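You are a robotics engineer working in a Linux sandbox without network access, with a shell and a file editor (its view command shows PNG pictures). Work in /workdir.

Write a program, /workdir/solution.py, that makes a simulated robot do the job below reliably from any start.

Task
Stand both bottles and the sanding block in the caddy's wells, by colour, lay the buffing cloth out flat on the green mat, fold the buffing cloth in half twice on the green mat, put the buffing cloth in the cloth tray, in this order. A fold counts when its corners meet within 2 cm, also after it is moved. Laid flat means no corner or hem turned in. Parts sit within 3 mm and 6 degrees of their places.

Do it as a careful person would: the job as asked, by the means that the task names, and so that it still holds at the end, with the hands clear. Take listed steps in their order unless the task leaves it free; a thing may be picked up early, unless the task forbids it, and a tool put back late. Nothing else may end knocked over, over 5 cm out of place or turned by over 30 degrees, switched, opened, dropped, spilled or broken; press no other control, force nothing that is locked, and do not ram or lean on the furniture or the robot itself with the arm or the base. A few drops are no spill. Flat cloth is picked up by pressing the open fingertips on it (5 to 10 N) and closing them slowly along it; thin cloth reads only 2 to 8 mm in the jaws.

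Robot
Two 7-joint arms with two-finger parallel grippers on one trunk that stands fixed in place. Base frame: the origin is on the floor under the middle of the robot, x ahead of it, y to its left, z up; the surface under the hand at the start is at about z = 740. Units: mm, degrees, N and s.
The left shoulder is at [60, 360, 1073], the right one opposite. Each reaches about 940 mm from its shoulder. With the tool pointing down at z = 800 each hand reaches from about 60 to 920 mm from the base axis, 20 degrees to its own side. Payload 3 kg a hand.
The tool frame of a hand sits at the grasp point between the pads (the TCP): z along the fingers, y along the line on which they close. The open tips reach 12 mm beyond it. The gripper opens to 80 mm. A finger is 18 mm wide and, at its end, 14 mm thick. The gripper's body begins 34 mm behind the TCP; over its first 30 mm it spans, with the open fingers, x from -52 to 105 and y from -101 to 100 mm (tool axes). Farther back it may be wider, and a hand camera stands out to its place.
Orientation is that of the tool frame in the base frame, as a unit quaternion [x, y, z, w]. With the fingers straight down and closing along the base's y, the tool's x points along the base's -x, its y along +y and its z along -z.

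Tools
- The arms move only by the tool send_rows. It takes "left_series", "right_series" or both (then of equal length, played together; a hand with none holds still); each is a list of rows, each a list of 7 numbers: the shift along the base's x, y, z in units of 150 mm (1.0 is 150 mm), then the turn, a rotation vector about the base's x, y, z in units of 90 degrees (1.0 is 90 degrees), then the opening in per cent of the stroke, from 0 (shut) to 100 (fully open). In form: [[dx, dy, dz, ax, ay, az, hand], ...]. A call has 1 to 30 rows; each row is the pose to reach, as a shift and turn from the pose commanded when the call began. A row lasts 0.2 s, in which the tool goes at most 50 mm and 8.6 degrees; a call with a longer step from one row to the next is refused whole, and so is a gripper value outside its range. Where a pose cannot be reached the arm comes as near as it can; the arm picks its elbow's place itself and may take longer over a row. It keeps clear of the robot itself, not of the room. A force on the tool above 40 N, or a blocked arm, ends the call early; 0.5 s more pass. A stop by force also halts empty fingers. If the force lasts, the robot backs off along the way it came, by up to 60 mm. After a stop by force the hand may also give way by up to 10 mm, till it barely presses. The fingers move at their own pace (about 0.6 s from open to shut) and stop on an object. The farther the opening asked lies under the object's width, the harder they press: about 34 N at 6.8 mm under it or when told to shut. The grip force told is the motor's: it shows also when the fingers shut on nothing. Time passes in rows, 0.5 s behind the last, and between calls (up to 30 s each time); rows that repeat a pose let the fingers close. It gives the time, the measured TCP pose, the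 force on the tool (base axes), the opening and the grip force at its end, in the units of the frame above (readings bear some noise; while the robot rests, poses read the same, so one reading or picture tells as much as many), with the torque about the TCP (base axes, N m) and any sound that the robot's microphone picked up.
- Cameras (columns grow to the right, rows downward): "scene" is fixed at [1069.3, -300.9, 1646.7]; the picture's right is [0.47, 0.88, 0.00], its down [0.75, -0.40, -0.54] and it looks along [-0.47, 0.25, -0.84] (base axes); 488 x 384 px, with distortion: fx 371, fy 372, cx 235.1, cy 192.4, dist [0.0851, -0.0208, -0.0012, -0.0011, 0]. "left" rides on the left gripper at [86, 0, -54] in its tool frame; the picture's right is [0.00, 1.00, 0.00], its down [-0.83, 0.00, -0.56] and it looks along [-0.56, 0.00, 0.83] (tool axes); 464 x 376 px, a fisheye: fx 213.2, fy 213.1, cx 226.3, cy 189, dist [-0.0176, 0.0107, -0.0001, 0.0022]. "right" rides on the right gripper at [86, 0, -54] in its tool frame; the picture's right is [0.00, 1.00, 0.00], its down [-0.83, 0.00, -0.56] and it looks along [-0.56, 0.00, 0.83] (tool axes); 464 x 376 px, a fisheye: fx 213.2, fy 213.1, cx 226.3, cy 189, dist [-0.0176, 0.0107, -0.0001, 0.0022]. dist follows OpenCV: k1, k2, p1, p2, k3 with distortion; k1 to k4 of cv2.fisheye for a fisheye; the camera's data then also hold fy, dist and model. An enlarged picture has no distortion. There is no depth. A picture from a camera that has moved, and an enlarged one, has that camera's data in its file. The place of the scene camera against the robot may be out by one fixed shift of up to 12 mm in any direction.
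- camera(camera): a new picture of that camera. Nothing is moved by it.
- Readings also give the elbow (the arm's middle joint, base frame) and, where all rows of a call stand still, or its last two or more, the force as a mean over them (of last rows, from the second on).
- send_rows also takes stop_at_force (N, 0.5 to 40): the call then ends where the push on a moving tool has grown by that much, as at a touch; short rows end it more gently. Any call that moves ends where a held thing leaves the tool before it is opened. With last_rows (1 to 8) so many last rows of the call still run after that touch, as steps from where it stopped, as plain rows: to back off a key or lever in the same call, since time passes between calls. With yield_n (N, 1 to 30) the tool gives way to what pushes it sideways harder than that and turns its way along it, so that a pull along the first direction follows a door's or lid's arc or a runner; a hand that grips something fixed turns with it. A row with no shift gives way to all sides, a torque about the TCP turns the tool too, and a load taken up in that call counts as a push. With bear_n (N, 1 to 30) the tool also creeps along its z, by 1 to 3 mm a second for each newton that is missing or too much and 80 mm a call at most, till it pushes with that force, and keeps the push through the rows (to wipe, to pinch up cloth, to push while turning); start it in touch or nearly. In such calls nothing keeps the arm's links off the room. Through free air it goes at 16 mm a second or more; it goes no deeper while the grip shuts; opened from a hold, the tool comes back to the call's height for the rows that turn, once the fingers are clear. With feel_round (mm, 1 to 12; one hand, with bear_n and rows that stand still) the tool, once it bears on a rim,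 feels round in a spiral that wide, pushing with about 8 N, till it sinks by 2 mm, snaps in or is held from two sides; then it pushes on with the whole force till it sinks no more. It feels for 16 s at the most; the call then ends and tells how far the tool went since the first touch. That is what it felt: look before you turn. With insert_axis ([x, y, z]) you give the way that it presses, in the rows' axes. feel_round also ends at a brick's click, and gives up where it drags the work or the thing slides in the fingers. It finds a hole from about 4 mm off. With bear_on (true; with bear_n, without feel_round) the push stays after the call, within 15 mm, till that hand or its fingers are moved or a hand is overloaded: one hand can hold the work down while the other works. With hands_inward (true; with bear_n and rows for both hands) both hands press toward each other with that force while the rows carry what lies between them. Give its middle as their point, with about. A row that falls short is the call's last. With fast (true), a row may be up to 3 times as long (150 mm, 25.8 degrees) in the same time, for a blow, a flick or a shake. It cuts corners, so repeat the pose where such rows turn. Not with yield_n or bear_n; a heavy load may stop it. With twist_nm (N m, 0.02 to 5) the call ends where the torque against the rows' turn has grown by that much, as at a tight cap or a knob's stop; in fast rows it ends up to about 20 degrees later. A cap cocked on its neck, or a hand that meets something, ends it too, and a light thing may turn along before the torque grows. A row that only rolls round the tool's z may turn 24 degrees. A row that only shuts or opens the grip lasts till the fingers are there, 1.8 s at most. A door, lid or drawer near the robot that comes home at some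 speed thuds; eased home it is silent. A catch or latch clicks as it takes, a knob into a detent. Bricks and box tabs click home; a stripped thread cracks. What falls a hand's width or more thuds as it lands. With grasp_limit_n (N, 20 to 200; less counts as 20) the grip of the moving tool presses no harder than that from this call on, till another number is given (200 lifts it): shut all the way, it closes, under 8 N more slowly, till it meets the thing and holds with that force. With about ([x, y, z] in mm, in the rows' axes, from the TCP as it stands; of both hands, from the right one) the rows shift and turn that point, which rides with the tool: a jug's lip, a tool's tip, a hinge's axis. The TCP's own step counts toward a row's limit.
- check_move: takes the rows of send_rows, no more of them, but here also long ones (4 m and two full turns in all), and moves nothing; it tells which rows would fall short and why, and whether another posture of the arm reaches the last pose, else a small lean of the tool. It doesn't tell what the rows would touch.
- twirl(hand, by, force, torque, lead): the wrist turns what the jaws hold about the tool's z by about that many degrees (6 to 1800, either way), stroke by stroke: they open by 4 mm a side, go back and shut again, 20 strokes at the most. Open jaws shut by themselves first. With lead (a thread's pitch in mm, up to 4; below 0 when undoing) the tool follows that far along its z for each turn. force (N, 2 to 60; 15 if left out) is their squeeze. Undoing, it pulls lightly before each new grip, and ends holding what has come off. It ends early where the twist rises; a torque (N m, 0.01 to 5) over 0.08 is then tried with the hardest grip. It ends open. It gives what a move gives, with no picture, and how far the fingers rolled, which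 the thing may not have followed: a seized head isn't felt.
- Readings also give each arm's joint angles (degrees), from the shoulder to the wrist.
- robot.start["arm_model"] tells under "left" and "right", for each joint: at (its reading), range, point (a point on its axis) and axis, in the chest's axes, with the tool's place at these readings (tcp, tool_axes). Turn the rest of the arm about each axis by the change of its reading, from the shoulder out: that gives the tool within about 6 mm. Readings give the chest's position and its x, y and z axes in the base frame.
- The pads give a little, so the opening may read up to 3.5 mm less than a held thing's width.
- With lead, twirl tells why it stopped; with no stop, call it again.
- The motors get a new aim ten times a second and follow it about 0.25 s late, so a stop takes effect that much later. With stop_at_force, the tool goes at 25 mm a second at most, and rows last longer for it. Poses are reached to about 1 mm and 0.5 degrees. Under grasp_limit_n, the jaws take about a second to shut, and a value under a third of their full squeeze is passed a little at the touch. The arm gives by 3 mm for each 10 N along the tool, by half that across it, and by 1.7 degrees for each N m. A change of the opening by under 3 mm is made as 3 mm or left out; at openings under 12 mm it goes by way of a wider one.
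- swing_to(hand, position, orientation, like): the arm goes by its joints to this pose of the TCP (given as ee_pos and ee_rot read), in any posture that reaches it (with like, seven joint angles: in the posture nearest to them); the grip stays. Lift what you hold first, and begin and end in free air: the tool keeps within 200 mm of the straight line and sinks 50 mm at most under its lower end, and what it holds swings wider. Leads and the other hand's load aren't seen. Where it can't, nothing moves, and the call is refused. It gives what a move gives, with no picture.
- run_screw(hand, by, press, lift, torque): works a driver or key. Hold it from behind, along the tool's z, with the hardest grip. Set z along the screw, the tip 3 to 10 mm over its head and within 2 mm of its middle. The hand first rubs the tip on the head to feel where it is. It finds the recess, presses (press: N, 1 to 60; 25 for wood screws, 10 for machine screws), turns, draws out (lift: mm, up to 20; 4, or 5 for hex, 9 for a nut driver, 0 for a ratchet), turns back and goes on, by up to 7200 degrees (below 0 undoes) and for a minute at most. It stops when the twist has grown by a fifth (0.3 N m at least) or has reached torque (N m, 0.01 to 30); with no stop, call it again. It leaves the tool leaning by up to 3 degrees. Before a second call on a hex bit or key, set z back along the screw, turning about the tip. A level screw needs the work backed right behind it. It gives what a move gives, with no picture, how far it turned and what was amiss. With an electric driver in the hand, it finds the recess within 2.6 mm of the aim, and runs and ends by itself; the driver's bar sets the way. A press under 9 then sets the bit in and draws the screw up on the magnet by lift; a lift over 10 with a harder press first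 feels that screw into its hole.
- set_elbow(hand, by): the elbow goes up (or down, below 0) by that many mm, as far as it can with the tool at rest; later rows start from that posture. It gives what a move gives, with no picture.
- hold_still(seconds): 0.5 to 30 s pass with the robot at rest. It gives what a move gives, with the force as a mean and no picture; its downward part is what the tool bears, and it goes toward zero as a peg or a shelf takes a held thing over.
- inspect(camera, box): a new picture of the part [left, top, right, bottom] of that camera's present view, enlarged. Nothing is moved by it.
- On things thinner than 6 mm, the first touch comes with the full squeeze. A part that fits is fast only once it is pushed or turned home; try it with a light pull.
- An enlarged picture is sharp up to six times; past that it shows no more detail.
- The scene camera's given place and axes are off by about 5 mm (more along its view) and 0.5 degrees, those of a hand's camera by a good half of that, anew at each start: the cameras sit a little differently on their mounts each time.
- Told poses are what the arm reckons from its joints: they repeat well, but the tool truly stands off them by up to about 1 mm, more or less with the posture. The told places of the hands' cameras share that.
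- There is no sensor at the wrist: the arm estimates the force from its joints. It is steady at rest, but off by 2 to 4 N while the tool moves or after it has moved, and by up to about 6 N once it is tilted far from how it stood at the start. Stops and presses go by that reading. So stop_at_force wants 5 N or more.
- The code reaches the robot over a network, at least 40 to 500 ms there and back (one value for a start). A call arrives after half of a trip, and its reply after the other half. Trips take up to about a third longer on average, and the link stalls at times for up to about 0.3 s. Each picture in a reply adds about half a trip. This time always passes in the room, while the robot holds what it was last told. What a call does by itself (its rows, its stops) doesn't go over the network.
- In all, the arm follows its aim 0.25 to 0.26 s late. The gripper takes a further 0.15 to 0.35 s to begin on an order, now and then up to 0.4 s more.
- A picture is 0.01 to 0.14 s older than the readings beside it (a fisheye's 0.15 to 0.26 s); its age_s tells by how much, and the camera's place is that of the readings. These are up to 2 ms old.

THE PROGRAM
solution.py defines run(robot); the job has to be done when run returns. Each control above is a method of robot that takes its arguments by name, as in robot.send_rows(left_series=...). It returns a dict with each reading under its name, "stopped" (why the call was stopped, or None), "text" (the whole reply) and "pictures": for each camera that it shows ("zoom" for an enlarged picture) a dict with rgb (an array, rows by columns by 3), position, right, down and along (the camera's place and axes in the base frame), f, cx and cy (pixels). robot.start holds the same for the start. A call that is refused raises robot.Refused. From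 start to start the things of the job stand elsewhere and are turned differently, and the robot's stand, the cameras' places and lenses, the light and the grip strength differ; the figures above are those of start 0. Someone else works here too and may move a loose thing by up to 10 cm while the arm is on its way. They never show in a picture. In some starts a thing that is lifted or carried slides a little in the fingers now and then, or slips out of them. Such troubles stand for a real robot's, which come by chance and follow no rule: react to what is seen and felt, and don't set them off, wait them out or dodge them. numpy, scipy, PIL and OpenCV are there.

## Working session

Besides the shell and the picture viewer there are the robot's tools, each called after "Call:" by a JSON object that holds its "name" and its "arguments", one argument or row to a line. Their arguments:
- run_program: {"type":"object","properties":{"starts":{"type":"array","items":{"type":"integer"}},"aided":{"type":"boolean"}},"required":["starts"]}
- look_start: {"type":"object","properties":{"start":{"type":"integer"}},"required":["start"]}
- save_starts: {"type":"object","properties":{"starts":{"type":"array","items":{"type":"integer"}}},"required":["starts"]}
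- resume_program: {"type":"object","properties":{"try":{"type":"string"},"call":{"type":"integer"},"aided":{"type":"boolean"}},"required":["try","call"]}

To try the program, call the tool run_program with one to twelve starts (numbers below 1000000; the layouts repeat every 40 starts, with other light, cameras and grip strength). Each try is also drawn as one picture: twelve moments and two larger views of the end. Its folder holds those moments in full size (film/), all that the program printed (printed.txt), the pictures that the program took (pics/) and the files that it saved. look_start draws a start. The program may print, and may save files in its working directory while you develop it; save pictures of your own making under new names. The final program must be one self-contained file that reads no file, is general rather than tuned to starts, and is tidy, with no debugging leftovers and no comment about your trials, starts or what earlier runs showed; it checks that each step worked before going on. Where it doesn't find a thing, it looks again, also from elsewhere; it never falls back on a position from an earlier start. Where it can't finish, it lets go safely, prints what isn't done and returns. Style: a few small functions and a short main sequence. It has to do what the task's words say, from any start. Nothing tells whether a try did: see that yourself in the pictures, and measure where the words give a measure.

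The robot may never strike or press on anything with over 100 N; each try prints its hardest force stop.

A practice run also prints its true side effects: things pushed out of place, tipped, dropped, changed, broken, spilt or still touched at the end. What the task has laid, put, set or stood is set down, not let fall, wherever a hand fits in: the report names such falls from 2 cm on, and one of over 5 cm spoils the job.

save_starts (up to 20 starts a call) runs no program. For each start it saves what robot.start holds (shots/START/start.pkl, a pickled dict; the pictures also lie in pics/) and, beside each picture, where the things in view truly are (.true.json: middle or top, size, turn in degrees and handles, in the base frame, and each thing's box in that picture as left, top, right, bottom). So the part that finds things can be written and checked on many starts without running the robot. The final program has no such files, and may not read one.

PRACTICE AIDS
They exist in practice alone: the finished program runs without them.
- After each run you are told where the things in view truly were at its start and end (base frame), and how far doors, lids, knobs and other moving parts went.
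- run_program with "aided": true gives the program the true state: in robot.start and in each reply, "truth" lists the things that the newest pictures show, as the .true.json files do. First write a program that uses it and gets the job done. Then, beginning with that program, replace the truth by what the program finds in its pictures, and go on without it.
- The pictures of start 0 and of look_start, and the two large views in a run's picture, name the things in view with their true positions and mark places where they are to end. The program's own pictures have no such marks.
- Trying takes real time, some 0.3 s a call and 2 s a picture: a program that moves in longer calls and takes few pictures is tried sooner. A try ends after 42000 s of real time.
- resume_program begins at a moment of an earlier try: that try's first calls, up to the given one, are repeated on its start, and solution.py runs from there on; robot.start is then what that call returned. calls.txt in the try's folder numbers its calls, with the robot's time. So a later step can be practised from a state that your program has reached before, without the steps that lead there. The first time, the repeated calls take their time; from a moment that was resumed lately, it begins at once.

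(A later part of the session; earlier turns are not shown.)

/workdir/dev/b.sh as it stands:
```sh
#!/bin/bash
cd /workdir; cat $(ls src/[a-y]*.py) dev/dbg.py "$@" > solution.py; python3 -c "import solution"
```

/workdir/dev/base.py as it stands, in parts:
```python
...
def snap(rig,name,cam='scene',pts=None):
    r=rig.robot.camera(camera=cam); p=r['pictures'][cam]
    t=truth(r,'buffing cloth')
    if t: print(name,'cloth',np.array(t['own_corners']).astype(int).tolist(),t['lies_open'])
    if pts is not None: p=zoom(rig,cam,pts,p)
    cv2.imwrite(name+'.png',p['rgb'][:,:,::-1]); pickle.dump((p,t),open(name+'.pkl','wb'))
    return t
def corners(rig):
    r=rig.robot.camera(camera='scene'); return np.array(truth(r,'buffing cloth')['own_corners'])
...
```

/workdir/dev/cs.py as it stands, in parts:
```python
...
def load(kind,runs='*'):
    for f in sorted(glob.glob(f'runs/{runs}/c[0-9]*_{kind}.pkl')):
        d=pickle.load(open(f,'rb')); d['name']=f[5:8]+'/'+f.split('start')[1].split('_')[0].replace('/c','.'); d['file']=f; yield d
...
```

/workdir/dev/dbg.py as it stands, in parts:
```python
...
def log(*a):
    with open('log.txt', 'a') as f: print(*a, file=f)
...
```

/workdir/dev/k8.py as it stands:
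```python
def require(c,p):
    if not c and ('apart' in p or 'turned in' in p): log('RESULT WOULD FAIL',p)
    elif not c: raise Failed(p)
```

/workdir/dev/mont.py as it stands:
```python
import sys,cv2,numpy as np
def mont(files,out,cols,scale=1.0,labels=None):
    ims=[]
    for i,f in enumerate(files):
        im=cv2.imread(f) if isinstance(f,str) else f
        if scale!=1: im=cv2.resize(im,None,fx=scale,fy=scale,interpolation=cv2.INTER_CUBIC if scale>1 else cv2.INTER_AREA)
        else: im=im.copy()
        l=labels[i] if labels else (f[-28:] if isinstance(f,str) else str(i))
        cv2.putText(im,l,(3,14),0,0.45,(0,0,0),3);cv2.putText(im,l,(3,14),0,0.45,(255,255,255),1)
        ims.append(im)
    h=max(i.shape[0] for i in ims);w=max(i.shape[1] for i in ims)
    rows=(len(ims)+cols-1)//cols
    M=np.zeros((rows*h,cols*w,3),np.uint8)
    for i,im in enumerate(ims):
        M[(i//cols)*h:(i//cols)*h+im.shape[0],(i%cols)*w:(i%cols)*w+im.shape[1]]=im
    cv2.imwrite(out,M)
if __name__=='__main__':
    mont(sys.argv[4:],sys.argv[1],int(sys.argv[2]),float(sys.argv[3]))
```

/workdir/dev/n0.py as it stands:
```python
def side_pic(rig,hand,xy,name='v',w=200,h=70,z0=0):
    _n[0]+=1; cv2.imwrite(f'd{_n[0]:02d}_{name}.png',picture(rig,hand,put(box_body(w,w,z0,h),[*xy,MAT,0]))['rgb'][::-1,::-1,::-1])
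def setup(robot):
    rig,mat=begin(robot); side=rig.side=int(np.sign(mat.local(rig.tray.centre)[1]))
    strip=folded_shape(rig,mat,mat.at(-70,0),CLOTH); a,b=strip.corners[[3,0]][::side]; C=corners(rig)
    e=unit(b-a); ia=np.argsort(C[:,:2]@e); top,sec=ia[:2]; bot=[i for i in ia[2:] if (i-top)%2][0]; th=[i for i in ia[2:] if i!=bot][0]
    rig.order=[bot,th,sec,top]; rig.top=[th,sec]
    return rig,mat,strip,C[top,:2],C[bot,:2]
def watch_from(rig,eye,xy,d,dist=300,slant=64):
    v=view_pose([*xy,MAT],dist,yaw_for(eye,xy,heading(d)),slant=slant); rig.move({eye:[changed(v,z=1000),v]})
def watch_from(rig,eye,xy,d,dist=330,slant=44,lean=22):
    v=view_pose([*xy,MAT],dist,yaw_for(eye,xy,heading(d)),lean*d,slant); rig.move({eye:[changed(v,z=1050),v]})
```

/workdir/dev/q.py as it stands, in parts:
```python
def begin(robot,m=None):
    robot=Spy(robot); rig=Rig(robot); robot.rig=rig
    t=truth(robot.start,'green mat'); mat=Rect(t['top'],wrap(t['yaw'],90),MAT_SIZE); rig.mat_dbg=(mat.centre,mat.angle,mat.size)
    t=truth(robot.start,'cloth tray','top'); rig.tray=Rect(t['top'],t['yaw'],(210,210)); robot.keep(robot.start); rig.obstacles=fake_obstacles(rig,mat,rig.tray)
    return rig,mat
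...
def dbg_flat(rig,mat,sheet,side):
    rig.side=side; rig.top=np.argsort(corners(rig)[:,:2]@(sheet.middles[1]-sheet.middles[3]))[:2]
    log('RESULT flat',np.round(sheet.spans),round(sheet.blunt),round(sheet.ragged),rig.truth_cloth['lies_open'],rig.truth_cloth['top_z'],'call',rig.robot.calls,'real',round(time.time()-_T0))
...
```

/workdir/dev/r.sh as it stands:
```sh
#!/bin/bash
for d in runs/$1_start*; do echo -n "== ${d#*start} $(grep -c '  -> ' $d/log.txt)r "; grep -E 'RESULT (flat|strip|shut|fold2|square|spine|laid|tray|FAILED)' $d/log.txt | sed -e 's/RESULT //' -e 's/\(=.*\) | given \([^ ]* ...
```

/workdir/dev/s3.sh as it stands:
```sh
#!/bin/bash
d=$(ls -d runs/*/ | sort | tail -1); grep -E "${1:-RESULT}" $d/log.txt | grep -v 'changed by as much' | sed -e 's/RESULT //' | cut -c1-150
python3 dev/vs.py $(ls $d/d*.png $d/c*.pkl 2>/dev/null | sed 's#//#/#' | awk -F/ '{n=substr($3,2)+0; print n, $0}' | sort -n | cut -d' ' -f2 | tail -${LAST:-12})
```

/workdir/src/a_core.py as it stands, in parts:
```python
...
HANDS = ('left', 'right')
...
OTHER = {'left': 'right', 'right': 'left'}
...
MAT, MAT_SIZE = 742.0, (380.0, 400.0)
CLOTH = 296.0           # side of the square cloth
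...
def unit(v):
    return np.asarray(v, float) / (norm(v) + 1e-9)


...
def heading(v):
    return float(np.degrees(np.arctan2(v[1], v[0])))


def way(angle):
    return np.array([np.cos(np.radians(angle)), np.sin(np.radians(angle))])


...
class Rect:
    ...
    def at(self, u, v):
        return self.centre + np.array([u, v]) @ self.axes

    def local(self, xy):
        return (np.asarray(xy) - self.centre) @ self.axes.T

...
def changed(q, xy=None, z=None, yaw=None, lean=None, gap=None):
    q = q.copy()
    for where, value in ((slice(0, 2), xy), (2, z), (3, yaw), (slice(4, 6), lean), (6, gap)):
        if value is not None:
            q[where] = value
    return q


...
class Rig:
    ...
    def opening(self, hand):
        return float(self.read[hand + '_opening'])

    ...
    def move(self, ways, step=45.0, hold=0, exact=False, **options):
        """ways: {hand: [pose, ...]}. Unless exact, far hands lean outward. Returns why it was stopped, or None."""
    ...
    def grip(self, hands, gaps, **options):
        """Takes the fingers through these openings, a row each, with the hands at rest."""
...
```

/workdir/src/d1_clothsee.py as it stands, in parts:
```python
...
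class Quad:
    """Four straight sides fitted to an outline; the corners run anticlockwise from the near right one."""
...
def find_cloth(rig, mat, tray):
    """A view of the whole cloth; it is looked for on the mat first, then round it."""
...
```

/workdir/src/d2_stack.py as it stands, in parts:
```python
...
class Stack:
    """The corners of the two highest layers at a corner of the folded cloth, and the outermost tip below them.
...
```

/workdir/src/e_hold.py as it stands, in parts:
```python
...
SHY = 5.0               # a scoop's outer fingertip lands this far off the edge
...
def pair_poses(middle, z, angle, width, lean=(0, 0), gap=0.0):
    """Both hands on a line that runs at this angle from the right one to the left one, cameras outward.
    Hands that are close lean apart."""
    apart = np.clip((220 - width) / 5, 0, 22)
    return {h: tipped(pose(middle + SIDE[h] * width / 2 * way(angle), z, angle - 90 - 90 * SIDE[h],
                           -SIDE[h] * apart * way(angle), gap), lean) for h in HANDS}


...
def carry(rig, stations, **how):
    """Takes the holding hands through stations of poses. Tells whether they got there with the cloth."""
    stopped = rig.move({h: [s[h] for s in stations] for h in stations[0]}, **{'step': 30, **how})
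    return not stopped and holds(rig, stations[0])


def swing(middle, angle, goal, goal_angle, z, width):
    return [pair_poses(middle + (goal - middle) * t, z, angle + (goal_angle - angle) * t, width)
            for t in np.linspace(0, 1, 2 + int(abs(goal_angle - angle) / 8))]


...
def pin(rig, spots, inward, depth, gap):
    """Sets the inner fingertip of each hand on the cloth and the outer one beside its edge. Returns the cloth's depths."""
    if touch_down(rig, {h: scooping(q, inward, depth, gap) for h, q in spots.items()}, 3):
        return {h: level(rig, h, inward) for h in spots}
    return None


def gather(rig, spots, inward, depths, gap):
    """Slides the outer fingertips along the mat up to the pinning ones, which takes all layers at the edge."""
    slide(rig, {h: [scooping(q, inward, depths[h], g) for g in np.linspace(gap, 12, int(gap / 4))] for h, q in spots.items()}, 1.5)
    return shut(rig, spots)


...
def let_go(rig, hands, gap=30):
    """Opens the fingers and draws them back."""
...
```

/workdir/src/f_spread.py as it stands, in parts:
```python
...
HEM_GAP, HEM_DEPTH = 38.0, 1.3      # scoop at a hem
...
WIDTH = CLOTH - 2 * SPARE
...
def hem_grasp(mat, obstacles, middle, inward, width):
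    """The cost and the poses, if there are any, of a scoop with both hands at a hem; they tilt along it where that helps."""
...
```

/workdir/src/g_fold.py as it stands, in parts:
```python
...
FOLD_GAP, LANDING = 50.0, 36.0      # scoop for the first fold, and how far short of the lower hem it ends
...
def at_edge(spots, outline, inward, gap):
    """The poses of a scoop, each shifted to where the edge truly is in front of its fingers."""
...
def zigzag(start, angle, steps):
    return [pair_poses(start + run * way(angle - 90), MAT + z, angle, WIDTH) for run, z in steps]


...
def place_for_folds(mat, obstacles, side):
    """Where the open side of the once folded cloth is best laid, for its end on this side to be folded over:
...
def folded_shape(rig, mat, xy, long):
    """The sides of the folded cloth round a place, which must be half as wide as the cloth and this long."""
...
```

```bash
cd /workdir; dev/r.sh 163
```

```text
== 0 7r F0.96@199;A 11,-7,3;A 14,7,1;B 5,-9,7;B -0,2,4;shut -1,-1,6 -274,-1,9 -276,2,9;fold2 right 96 2.7 3.8 30 @ 306;SQ 2,-2,1 34,14,5 -11,16,15 =45/46 g-3,3;SQ 3,-2,1 35,13,5 -2,18,10 =38/38 g-3,3;spine 1,-4,1 33,11,1 3,18,10 w10.1;laid 1,-3,1 21,1,24 -4,15,18 w10.1;T 2,-3,0 21,6,24 -7,14,17 =30/33 g-8,6;
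== 1 3r F0.98@135;A -3,-15,-4;A 8,1,1;B 0,-11,5;B 1,-1,4;shut 0,-5,4 -278,-5,19 -279,-5,16;fold2 left 200 2.5 2.2 30 @ 242;SQ 0,-5,2 13,-6,2 4,-8,6 =14/14 g-2,-0;SQ 0,-4,2 12,-6,2 -1,-3,7 =13/14 g-2,-0;spine 1,-3,2 13,-5,2 -9,-0,7 w4.0;laid 1,-4,2 4,-7,7 -27,-2,15 w3.8;T 2,-4,1 5,-8,4 -24,3,7 =31/31 g-17,11;
== 12 7r F0.95@244;A 10,-22,2;A 10,1,4;B 11,2,3;B 9,3,4;shut 8,1,2 -273,8,4 -282,-2,12;fold2 left 157 3.1 2.1 30 @ 345;SQ 8,-0,3 -12,22,0 -16,5,23 =30/32 g2,4;SQ 14,-1,0 -11,22,0 -1,12,19 =34/34 g2,4;spine 13,-0,1 -8,23,0 -3,11,18 w10.9;laid 13,-5,5 -6,29,0 -15,7,14 w10.7;T 14,-3,5 -9,28,0 -16,8,16 =38/39 g-2,3;T 15,-5,4 -6,26,0 -8,-1,12 =38/38 g-2,3;T 18,-7,3 -2,23,0 -1,-3,11 =36/36 g-2,3;
== 14 4r F0.96@211;A 1,4,1;A 4,-1,-1;B -14,-2,5;B -8,3,5;shut -22,5,7 -274,3,18 -274,-10,24;fold2 right 161 2.8 2.5 30 @ 313;SQ -20,7,2 4,7,2 -6,-8,5 =24/24 g0,-2;SQ -17,8,3 12,9,0 3,-1,4 =28/28 g0,-2;SQ -32,1,2 -3,5,0 -8,1,3 =32/32 g0,-2;spine -33,0,2 -2,6,0 -8,2,4 w11.2;laid -30,5,4 5,-1,1 -8,-3,4 w4.5;T -31,2,3 5,1,1 -8,-1,4 =36/36 g-4,-5;T -32,2,2 1,0,2 -13,-1,5 =33/33 g-4,-5;
== 15 5r F0.96@237;A -5,-13,2;A 7,1,4;B -9,-4,15;B -8,5,14;shut -10,3,15 -261,-10,14 -284,-20,8;fold2 right 178 2.8 3.6 30 @ 345;SQ -7,3,11 26,-13,0 11,-12,20 =36/38 g2,0;SQ -7,3,10 20,-8,0 0,-3,15 =30/31 g2,0;spine -7,4,10 20,-11,0 -2,-5,15 w10.4;laid -7,1,13 16,-25,0 -11,-17,17 w3.6;T -6,1,13 19,-24,0 -8,-17,17 =36/38 g-6,-1;T -6,1,13 19,-23,0 -10,-11,18 =35/37 g-6,-1;
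== 16 6r F0.96@279;A 2,-5,1;A 8,3,-1;B 2,-1,2;shut 1,-4,3 -283,-17,1 -282,-13,0;fold2 right 239 2.7 2.7 5 @ 373;SQ 2,-5,1 10,8,6 -5,12,8 =18/19 g-1,1;SQ 4,-7,0 13,4,4 -1,9,6 =17/18 g-2,1;spine 4,-5,1 11,7,5 -3,9,6 w9.7;laid 2,-7,1 2,-4,11 -12,0,10 w8.9;T 3,-6,1 2,-4,11 -13,-1,10 =16/18 g-4,-2;T 6,-6,1 11,-5,8 -3,-1,8 =15/15 g-4,-1;
== 17 3r F0.96@148;A 12,7,-1;B -8,-12,3;B -4,1,2;shut -5,-2,2 -269,10,10 -284,-12,7;fold2 left 89 2.6 2.7 30 @ 241;SQ -4,-2,2 -3,20,3 -9,2,22 =22/27 g-0,2;spine -3,-3,2 -2,19,1 -8,1,21 w10.9;laid -2,-11,2 3,8,6 -0,-9,12 w3.8;T -2,-11,2 3,9,5 0,-8,12 =21/21 g0,-6;
== 2 5r F0.97@227;A 2,-7,2;A 7,4,2;B 1,-4,5;shut -0,-4,6 -280,-1,13 -283,-1,13;fold2 right 70 2.6 3.6 30 @ 322;SQ 0,-5,2 9,-1,7 1,-6,13 =10/14 g-2,2;spine 0,-5,3 9,-1,8 -1,-5,13 w11.2;laid 2,-4,5 4,-5,10 -12,-4,15 w3.9;T 3,-4,5 5,-3,10 -10,-5,15 =15/19 g-7,3;
== 4 3r F0.96@160;A 14,-11,2;A -7,-0,2;A 2,4,2;B -12,16,5;B -0,6,2;shut -9,15,2 -275,-14,15 -280,-1,-3;fold2 left 107 2.6 11.5 30 @ 268;SQ -8,16,3 -51,-12,13 -143,-97,14 =176/176 g1,3;SQ -8,19,1 -50,2,11 -136,-94,19 =171/172 g1,3;SQ -6,17,2 -47,-4,8 -135,-94,20 =170/171 g1,3;spine -7,18,2 -50,-4,8 -109,-102,30 w7.4;laid -8,17,3 -55,-6,7 -112,-108,31 w4.8;T -6,17,4 -55,-2,7 -135,-95,21 =171/172 g-7,15;T -4,18,0 -41,-4,7 -122,-93,26 =162/164 g-7,15;
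== 5 5r F0.95@288;A 33,-20,3;A 35,4,0;B 4,6,3;shut 2,10,2 -266,4,1 -284,-6,17;fold2 right 170 3.0 4.6 30 @ 385;SQ 6,9,4 -31,-2,16 -9,-12,21 =38/40 g-1,2;SQ 11,21,0 -21,25,12 0,12,23 =33/35 g-1,2;SQ 10,21,0 -21,20,15 -4,10,22 =31/35 g-1,2;spine 9,20,0 -22,22,14 -5,11,22 w4.3;laid 4,20,3 -36,17,17 -27,2,25 w4.3;T 5,19,2 -34,22,15 -27,7,27 =40/43 g-9,-0;T 6,19,1 -27,22,16 -19,7,25 =34/38 g-9,-0;
== 6 6r F0.97@247;FAILED the first fold was not made;
== 8 7r FAILED time;
```

```bash
cd /workdir; ls runs/163_start0/ | grep -E '^[cd][0-9]' | tr '\n' ' '; cat dev/vs.py
```

```text
c022_strip.pkl c023_strip.pkl c024_strip.pkl c025_strip.pkl c030_square.pkl c031_square.pkl c036_tray.pkl d12_top.pkl d13_top.pkl d14_top.pkl d15_top.pkl d16_top.pkl d17_top.pkl d18_top.pkl d19_top.pkl d20_topc.pkl d21_s.pkl d26_s.pkl d27_shut.png d28_up.png d29_s.pkl d32_s.pkl d33_spine.png d34_laid.png d35_s.pkl import sys,pickle,glob,os;sys.path.insert(0,'dev')
from mont import mont
for _f in 'a_core b_see'.split(): exec(open(f'src/{_f}.py').read())
ims=[];L=[];N=int(os.environ.get('N',300));K=int(os.environ.get('CAM',1))
for f in sys.argv[1:]:
    if f.endswith('png'):
        im=cv2.imread(f); ims.append(cv2.resize(im,None,fx=N/im.shape[1],fy=N/im.shape[1])); L.append(f[14:-4]); continue
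    d=pickle.load(open(f,'rb')); cam=d['cams'][K]; im=cam['rgb'][:,:,::-1]; s=N/im.shape[1]
    im=cv2.resize(im,None,fx=s,fy=s,interpolation=cv2.INTER_AREA); g=im[:,:,1].astype(float); m=(im[:,:,2]>1.25*g)
    if m.sum()>100: im[m]=np.clip((g/np.median(g[m])-1)*220+160,0,255)[m][:,None]
    for i,c in zip(d['ids'],((0,0,255),(0,255,255),(255,128,0),(255,0,255))): cv2.circle(im,tuple((project(cam,d['C'][i])[0]*s).astype(int).tolist()),3,c,1)
    ims.append(np.ascontiguousarray(im[::-1,::-1])); L.append(f[14:-4])
mont(ims,'dev/m1.png',int(os.environ.get('COLS',5)),1,L)
```

```bash
cd /workdir; L=""; for s in 0 12 15 17 5; do d=runs/163_start$s; L="$L $(ls $d/c*_strip.pkl | sed -n 1,2p | tail -1) $d/d*_shut.png $d/d*_up.png $(ls $d/c*_square.pkl | head -1)"; done; N=380 COLS=4 python3 dev/vs.py $L
```

```text
(no output)
```

View /workdir/dev/m1.png

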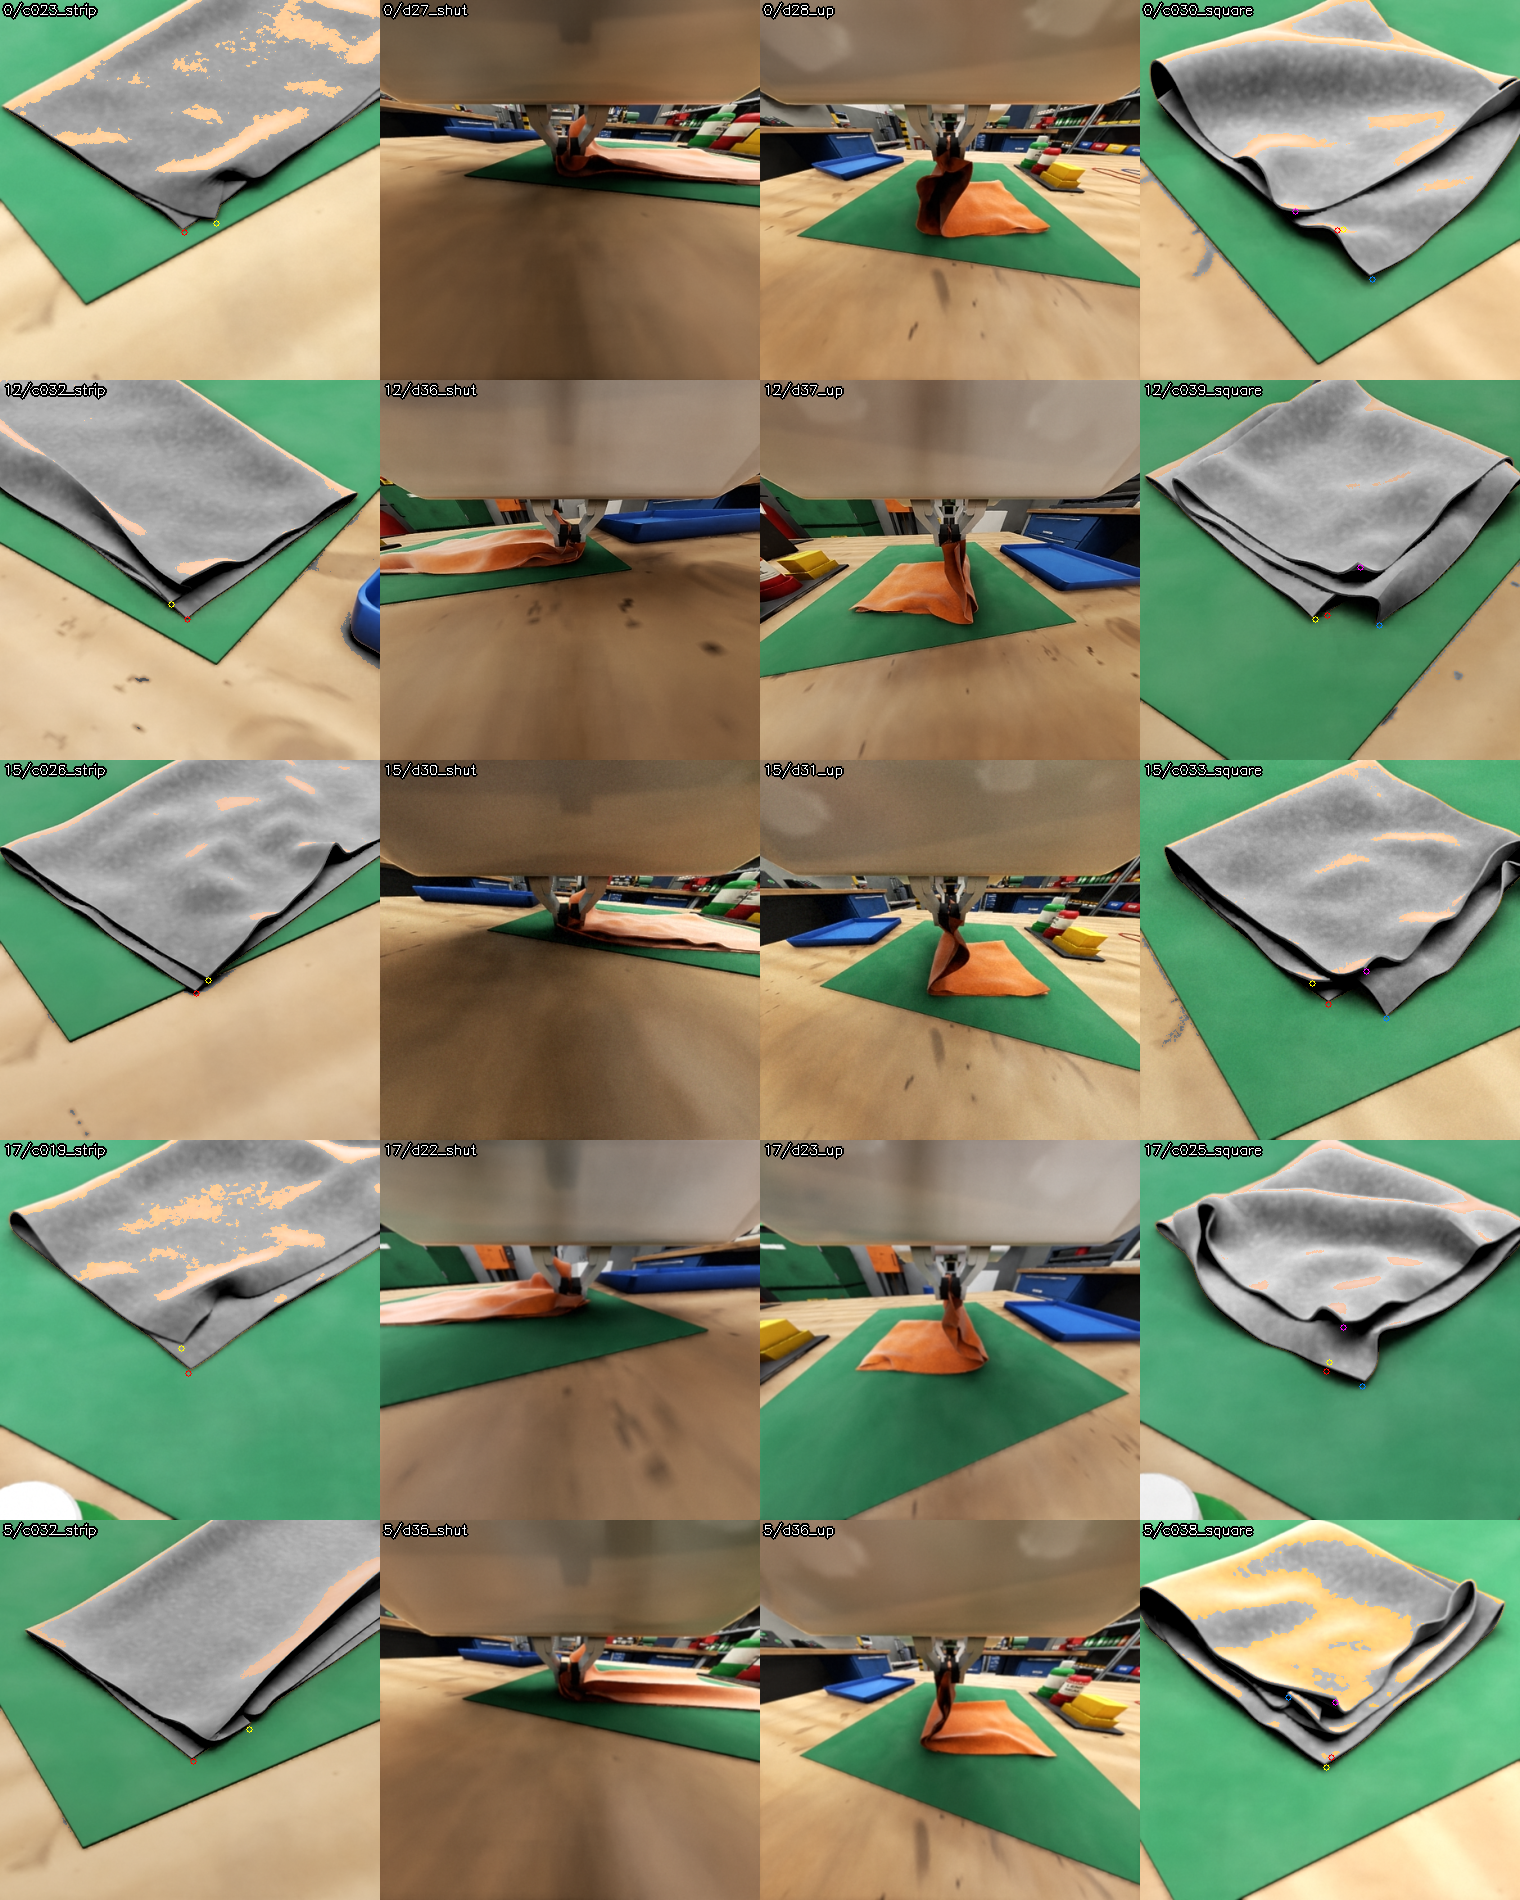

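```bash
cd /workdir; cat > dev/n4.py <<'EOF'
FOLD_GAP=30; WIDTH=CLOTH-2*26; LANDING=30; ZL=44
def run(robot):
    rig,mat=begin(robot); side=rig.side=int(np.sign(mat.local(rig.tray.centre)[1]))
    sheet=Quad(find_cloth(rig,mat,rig.tray).outline); dbg_flat(rig,mat,sheet,side)
    start,angle=place_for_folds(mat,rig.obstacles,side)
    (_, spots), middle = min(((hem_grasp(mat, rig.obstacles, m, unit(sheet.centre - m), WIDTH), m) for m in sheet.middles if m[0] < sheet.centre[0] - 60), key=lambda o: o[0][0])
    inward = unit(sheet.centre - middle); facing = heading(inward) + 90
    lift = zigzag(middle, facing, [(60, 150)]) + swing(middle + 90 * inward, facing, start - 66 * way(angle - 90), angle, MAT + 325, WIDTH)
    spots=at_edge(spots, sheet.outline, inward, FOLD_GAP)
    S=lambda n,hs=HANDS,w=36:[snap(rig,h,n,w) for h in hs]
    d=pin(rig,spots,inward,HEM_DEPTH,FOLD_GAP); S('pin')
    gather(rig,spots,inward,d,FOLD_GAP); S('shut'); log('RESULT',[rig.opening(h) for h in HANDS])
    carry(rig,lift,hold=5); S('up')
    carry(rig, zigzag(start, angle, ((-66, 280), (210, 140), (170, 118), (120, 92),(LANDING+30,70),(LANDING,ZL))), step=22, hold=1); S('land',w=60)
    rig.grip(HANDS,[16,30]); rig.move({h:[changed(rig.aim[h],xy=rig.aim[h][:2]-30*way(angle-90),z=rig.aim[h][2]+up) for up in (5,90)] for h in HANDS},step=10)
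    strip=folded_shape(rig,mat,mat.at(-70,0),CLOTH)
    for c in strip.corners[[3,0]][::side]: Stack(rig,c,strip.inward(c),MAT)
EOF
dev/b.sh dev/q.py dev/k8.py dev/n0.py dev/n4.py
```

```text
(no output)
```

Call:
{"name": "resume_program", "arguments": {
  "try": "163_start1",
  "call": 135,
  "aided": true
}}

```text
start 1: the program crashed; ended at 305 s after 6 calls; force stops 0; side effects: none; picture: runs/164_start1/film.png
truly, at the start (base frame, mm): polish bottle middle [469.0, 362.0, 790.0], turned 165.0 degrees; sealant bottle middle [713.0, 391.0, 786.0], turned 54.0 degrees; sanding block middle [623.0, 385.0, 763.0], turned 14.0 degrees; buffing cloth middle [671.0, 64.0, 763.0], its own corners [[608.0, 93.0, 746.0], [598.0, 2.0, 760.0], [724.0, 95.0, 743.0], [688.0, 166.0, 743.0]], 23% lying open; green mat top [676.0, 40.0, 742.0], turned -90.0 degrees; cloth tray top [654.0, -304.0, 744.0], turned -99.0 degrees; blue test lead middle [590.0, 681.0, 742.0]; cloth tray middle [654.0, -304.0, 752.0], turned -99.0 degrees; red test lead middle [590.0, 581.0, 742.0]
truly, at the end (base frame, mm): polish bottle middle [547.0, 311.0, 798.0], turned -177.0 degrees; sealant bottle middle [604.0, 311.0, 794.0], turned 80.0 degrees; sanding block middle [666.0, 310.0, 771.0], turned 0.0 degrees; buffing cloth middle [604.0, 153.0, 751.0], its own corners [[516.0, 145.0, 745.0], [780.0, 150.0, 744.0], [584.0, 103.0, 745.0], [543.0, 146.0, 746.0]], 40% lying open; green mat top [676.0, 40.0, 742.0], turned -90.0 degrees; cloth tray top [654.0, -304.0, 744.0], turned -99.0 degrees
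Traceback (most recent call last):
  File "solution.py", line 2019, in run
    spots=at_edge(spots, sheet.outline, inward, FOLD_GAP)
  File "solution.py", line 1612, in at_edge
    return {h: changed(q, xy=q[:2] + shift(q[:2] + TIP * finger_way(q)[:2]) * inward) for h, q in spots.items()}
                                                                                                  ^^^^^^^^^^^
AttributeError: 'NoneType' object has no attribute 'items'
```

```bash
cd /workdir; N=320 COLS=5 dev/s3.sh 'RESULT|STOP|depth'
```

```text
flat [191. 306.] 141 94 0.4 777.0 call 6 real 386Traceback (most recent call last):
  File "/workdir/dev/vs.py", line 13, in <module>
    mont(ims,'dev/m1.png',int(os.environ.get('COLS',5)),1,L)
    ~~~~^^^^^^^^^^^^^^^^^^^^^^^^^^^^^^^^^^^^^^^^^^^^^^^^^^^^
  File "/workdir/dev/mont.py", line 11, in mont
    h=max(i.shape[0] for i in ims);w=max(i.shape[1] for i in ims)
ValueError: max() iterable argument is empty
```

View /workdir/dev/m1.png

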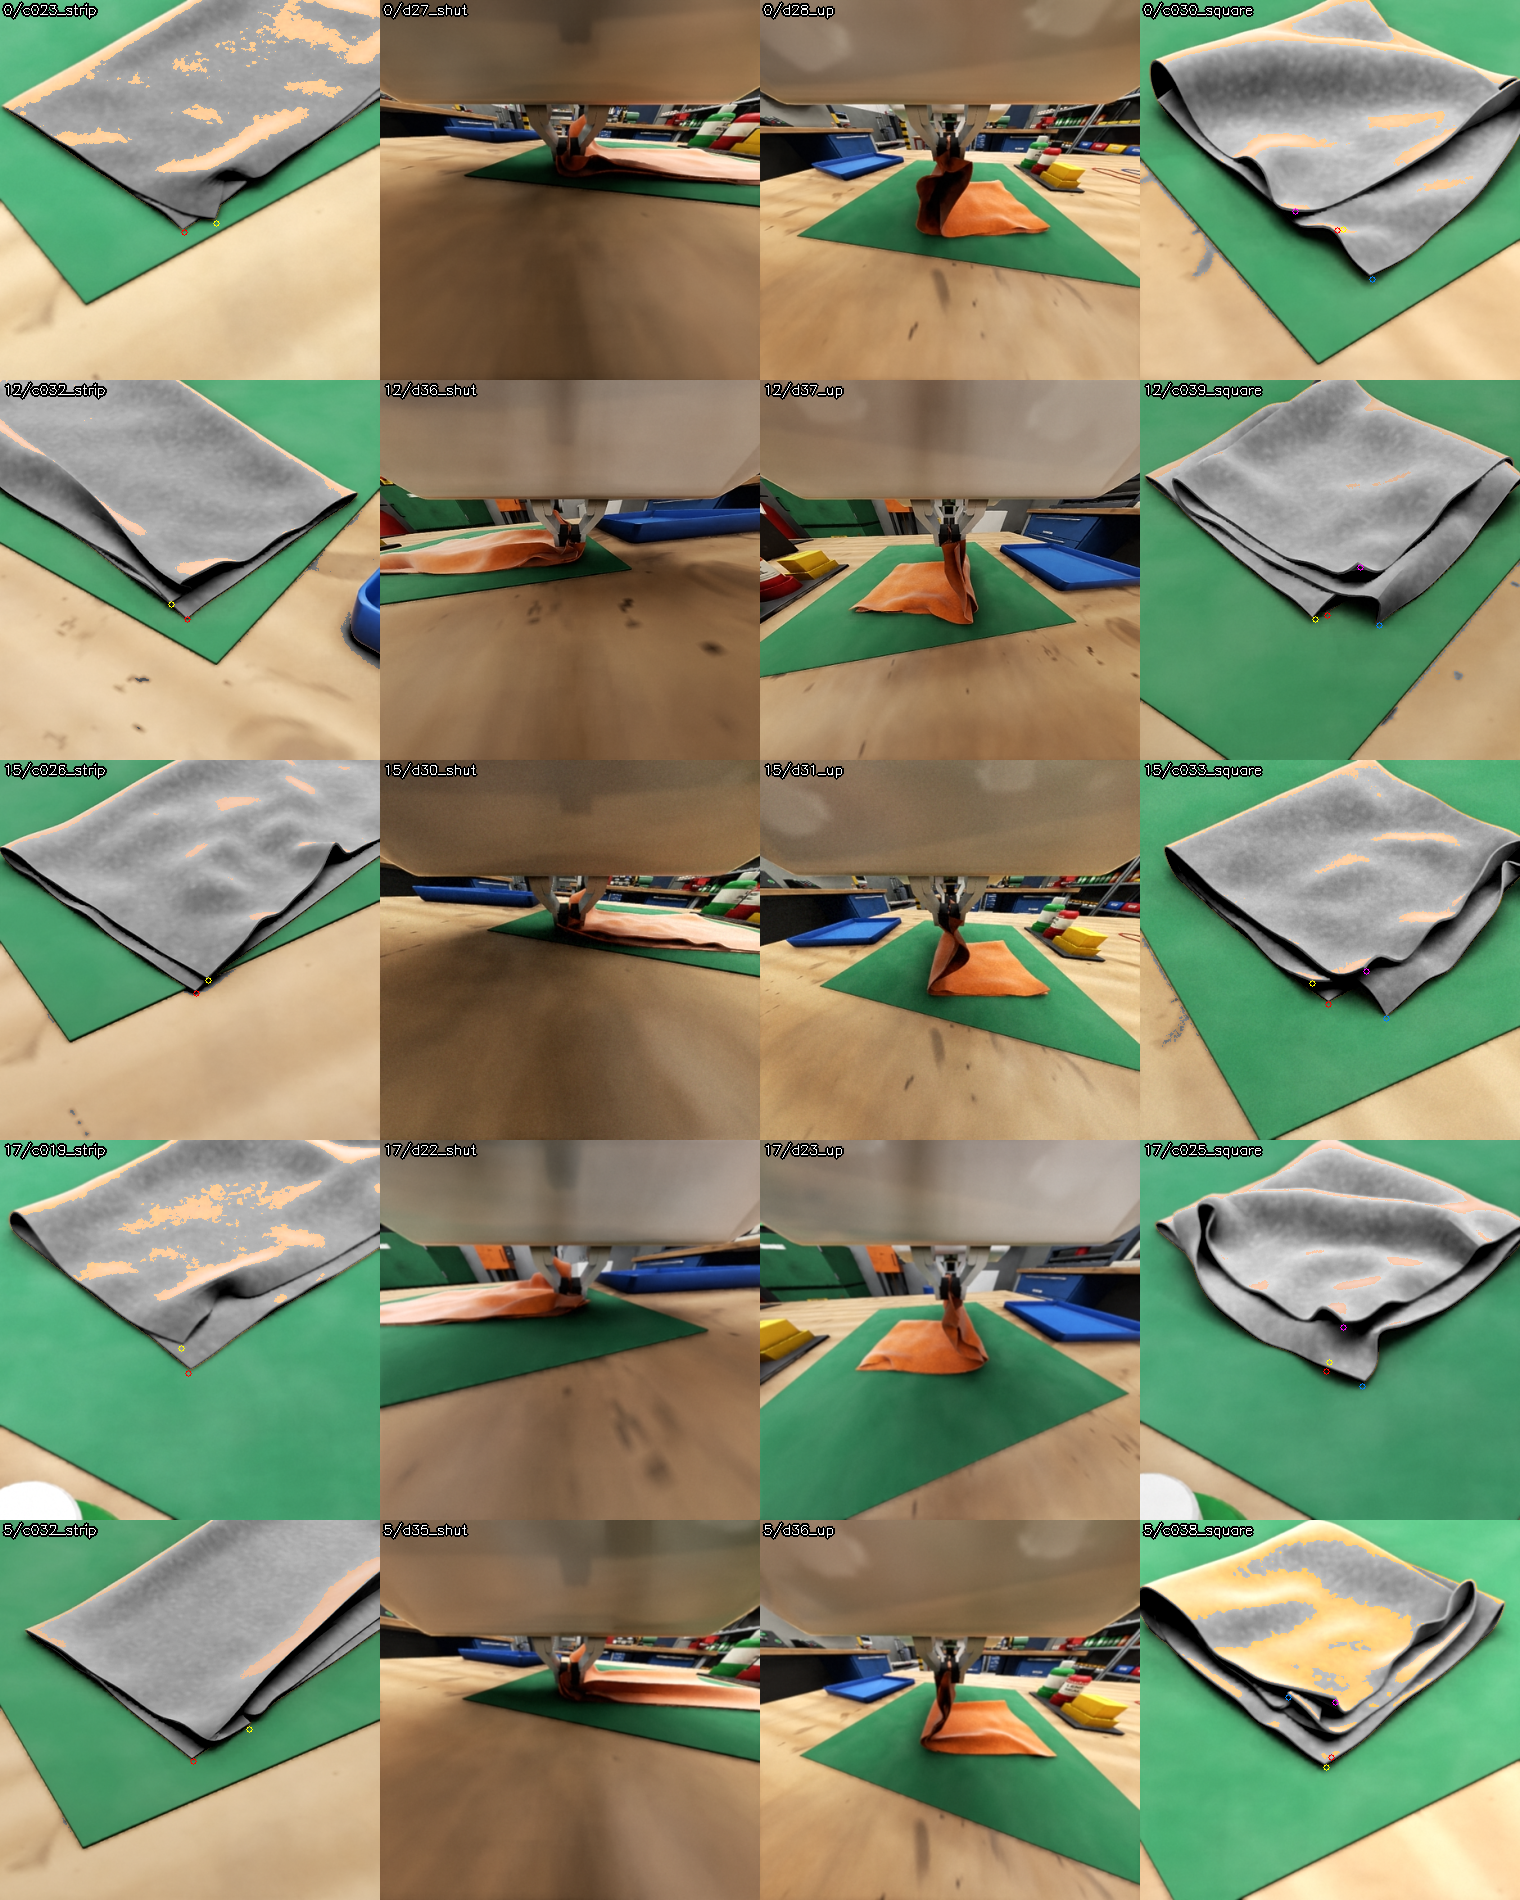

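```bash
cd /workdir; sed -i 's/sheet=Quad(find_cloth(rig,mat,rig.tray).outline)/sheet=spread_cloth(rig,mat,rig.tray)/' dev/n4.py; dev/b.sh dev/q.py dev/k8.py dev/n0.py dev/n4.py; grep -h 'RESULT flat' runs/156_start0/log.txt runs/163_start17/log.txt runs/163_start4/log.txt; sed -n 132,137p runs/163_start1/calls.txt | cut -c1-100
```

```text
RESULT flat [289. 293.] 4 6 0.96 757.0 call 161 real 404
RESULT flat [291. 293.] 8 7 0.96 757.0 call 148 real 548
RESULT flat [291. 294.] 10 8 0.96 757.0 call 160 real 552
132 302.3 s send_rows
133 303.6 s send_rows
134 306.6 s send_rows
135 306.9 s inspect
136 312.5 s send_rows
137 314.3 s swing_to
```

Call:
{"name": "resume_program", "arguments": {
  "try": "156_start0",
  "call": 161,
  "aided": true
}}

```text
start 0: the program crashed; ended at 494 s after 56 calls; force stops 1, the hardest at 58 N; side effects: none; picture: runs/165_start0/film.png
truly, at the start (base frame, mm): polish bottle middle [852.0, -316.0, 790.0], turned -155.0 degrees; sealant bottle middle [525.0, -319.0, 786.0], turned 58.0 degrees; sanding block middle [676.0, -437.0, 763.0], turned -91.0 degrees; buffing cloth middle [568.0, 45.0, 763.0], its own corners [[608.0, -19.0, 743.0], [663.0, 52.0, 767.0], [519.0, 28.0, 743.0], [504.0, -41.0, 753.0]], 22% lying open; green mat top [609.0, -15.0, 742.0], turned 90.0 degrees; cloth tray top [691.0, 353.0, 744.0], turned 73.0 degrees; polishing caddy middle [680.0, -285.0, 754.0], turned -180.0 degrees; red plug middle [583.0, -530.0, 746.0], turned 90.0 degrees; right lamp cluster middle [485.0, -601.0, 804.0], turned 90.0 degrees; red plug middle [583.0, -580.0, 746.0], turned 90.0 degrees; red test lead middle [702.0, -555.0, 742.0]; cloth tray middle [691.0, 353.0, 752.0], turned 73.0 degrees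; blue plug middle [583.0, -630.0, 746.0], turned 90.0 degrees; blue plug middle [583.0, -680.0, 746.0], turned 90.0 degrees
truly, at the end (base frame, mm): polish bottle middle [742.0, -285.0, 798.0], turned -51.0 degrees; sealant bottle middle [684.0, -285.0, 794.0], turned 30.0 degrees; sanding block middle [623.0, -286.0, 771.0], turned 1.0 degrees; buffing cloth middle [523.0, -103.0, 754.0], its own corners [[478.0, -175.0, 749.0], [500.0, -153.0, 761.0], [470.0, -211.0, 764.0], [546.0, -26.0, 743.0]], 29% lying open; green mat top [609.0, -15.0, 742.0], turned 90.0 degrees; cloth tray top [691.0, 353.0, 744.0], turned 73.0 degrees; polishing caddy middle [680.0, -285.0, 754.0], turned -180.0 degrees
Traceback (most recent call last):
  File "solution.py", line 2026, in run
    strip=folded_shape(rig,mat,mat.at(-70,0),CLOTH)
  File "solution.py", line 1743, in folded_shape
    require(quad.matches(HALF + 5, long, 32), 'the cloth is not folded in half')
    ~~~~~~~^^^^^^^^^^^^^^^^^^^^^^^^^^^^^^^^^^^^^^^^^^^^^^^^^^^^^^^^^^^^^^^^^^^^^
  File "solution.py", line 1998, in require
    elif not c: raise Failed(p)
                ^^^^^^^^^^^^^^^
<run_path>.Failed: the cloth is not folded in half
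```

```bash
cd /workdir; N=320 COLS=5 dev/s3.sh 'RESULT|STOP|depth'
```

```text
smooth 3 curl 0.37 area 0.995 5 6 0.96 757.0 d1 @ 5
smooth 2 curl 0.34 area 1.006 6 7 0.96 756.0 d2 @ 27
flat [295. 298.] 6 7 0.96 756.0 call 27 real 515
  STOP call 42 stopped in row 5 (left hand): the force on the tool passed its limit at 58 N (the readings are from after the stop); the commanded pose
[0.0, 2.7]
shape [154. 169.] 15 13 call 56
```

View /workdir/dev/m1.png

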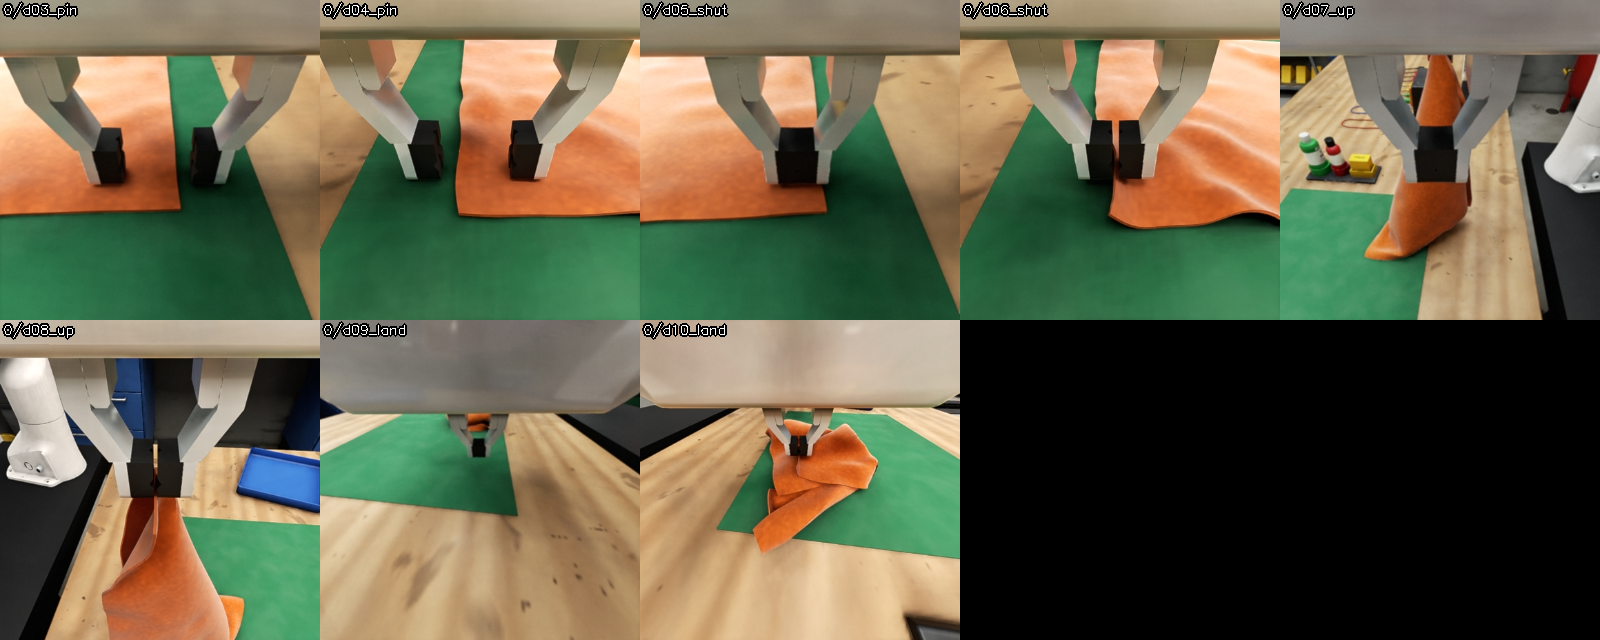

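```bash
cd /workdir; grep -E 'level|pressed|shut' runs/165_start0/log.txt | cut -c1-200 | tail -12; python3 -c "
import pickle
d=pickle.load(open('runs/165_start0/d01_top.pkl','rb')); print(d[1])"
```

```text
  pressed [(1.5, 6.9, 0.13)]
  pressed [(1.5, 7.7, -0.4)]
  pressed [(1.4, 5.5, -0.27)]
  pressed [(0.4, 7.5, -0.04), (0.4, 8.6, -0.24)]
  level left 0.01
  level right 0.9
  level right -0.0
  shut [0.0, 2.7] call 43
d05_shut call 44 [0.0, 2.7] [[469.0, 109.0, 758.0], [476.0, -134.0, 762.0]] [[457, 130, 743], [475, -161, 751], [755, -144, 743], [747, 129, 743]]
d06_shut call 45 [0.0, 2.7] [[469.0, 109.0, 758.0], [476.0, -134.0, 762.0]] [[457, 130, 743], [475, -161, 751], [755, -144, 743], [747, 129, 743]]
{'name': 'buffing cloth', 'centre': [605.0, -12.0, 744.0], 'corners': [[750.0, -144.0, 743.0], [748.0, 130.0, 743.0], [455.0, 132.0, 743.0], [464.0, -161.0, 744.0]], 'top_z': 757.0, 'own_corners': [[455.0, 132.0, 743.0], [464.0, -161.0, 744.0], [750.0, -144.0, 743.0], [748.0, 130.0, 743.0]], 'lies_open': 0.96}
```

```bash
cd /workdir; cat > dev/n4.py <<'EOF'
FOLD_GAP=50; WIDTH=CLOTH-2*30; LANDING=30; ZL=44; PIN=27
_mw=make_way
def make_way(rig,hand):
    if rig.aim[OTHER[hand]][6]>1: _mw(rig,hand)
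def run(robot):
    rig,mat=begin(robot); side=rig.side=int(np.sign(mat.local(rig.tray.centre)[1]))
    sheet=Quad(find_cloth(rig,mat,rig.tray).outline); dbg_flat(rig,mat,sheet,side)
    start,angle=place_for_folds(mat,rig.obstacles,side)
    middle=sheet.middles[3]
    inward = unit(sheet.centre - middle); facing = heading(inward) + 90; along=way(facing)
    lift = zigzag(middle, facing, [(60, 150)]) + swing(middle + 90 * inward, facing, start - 66 * way(angle - 90), angle, MAT + 325, WIDTH)
    spots=at_edge(pair_poses(middle+45*inward,MAT+15,facing,WIDTH), sheet.outline, inward, PIN+SHY)
    two=pair_poses(middle+45*inward-WIDTH/4*along,MAT+15,facing,WIDTH/2)
    two={**at_edge({'left':two['left']},sheet.outline,inward,FOLD_GAP),**at_edge({'right':two['right']},sheet.outline,inward,PIN+SHY)}
    S=lambda n,hs=HANDS,w=40:[snap(rig,h,n,w) for h in hs]
    d=pin(rig,two,inward,HEM_DEPTH,FOLD_GAP)
    gather(rig,{'left':two['left']},inward,d,FOLD_GAP); carry(rig,[{'left':changed(two['left'],xy=two['left'][:2]+12*inward-13*along,z=MAT+55)}],step=10,exact=True); S('raised',['right'])
    gather(rig,{'right':two['right']},inward,d,FOLD_GAP); S('shut',['right']); log('RESULT',[rig.opening(h) for h in HANDS])
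    rig.move({'left':[changed(two['left'],z=MAT+25)]},step=10); let_go(rig,['left'])
    d=pin(rig,{'left':spots['left']},inward,HEM_DEPTH,FOLD_GAP)
    carry(rig,[{'right':changed(spots['right'],xy=spots['right'][:2]+30*inward+26*along,z=MAT+115)}],step=15,exact=True); S('raised',['left'])
    gather(rig,{'left':spots['left']},inward,d,FOLD_GAP); S('shut',['left']); log('RESULT',[rig.opening(h) for h in HANDS])
    if not carry(rig,lift,hold=5): return
    S('up')
    carry(rig, zigzag(start, angle, ((-66, 280), (210, 140), (170, 118), (120, 92),(LANDING+30,70),(LANDING,ZL))), step=22, hold=1); S('land',w=60)
    rig.grip(HANDS,[16,30]); rig.move({h:[changed(rig.aim[h],xy=rig.aim[h][:2]-30*way(angle-90),z=rig.aim[h][2]+up) for up in (5,90)] for h in HANDS},step=10)
    strip=folded_shape(rig,mat,mat.at(-70,0),CLOTH)
    for c in strip.corners[[3,0]][::side]: Stack(rig,c,strip.inward(c),MAT)
EOF
dev/b.sh dev/q.py dev/k8.py dev/n0.py dev/n4.py; rm dev/m1.png
```

```text
(no output)
```

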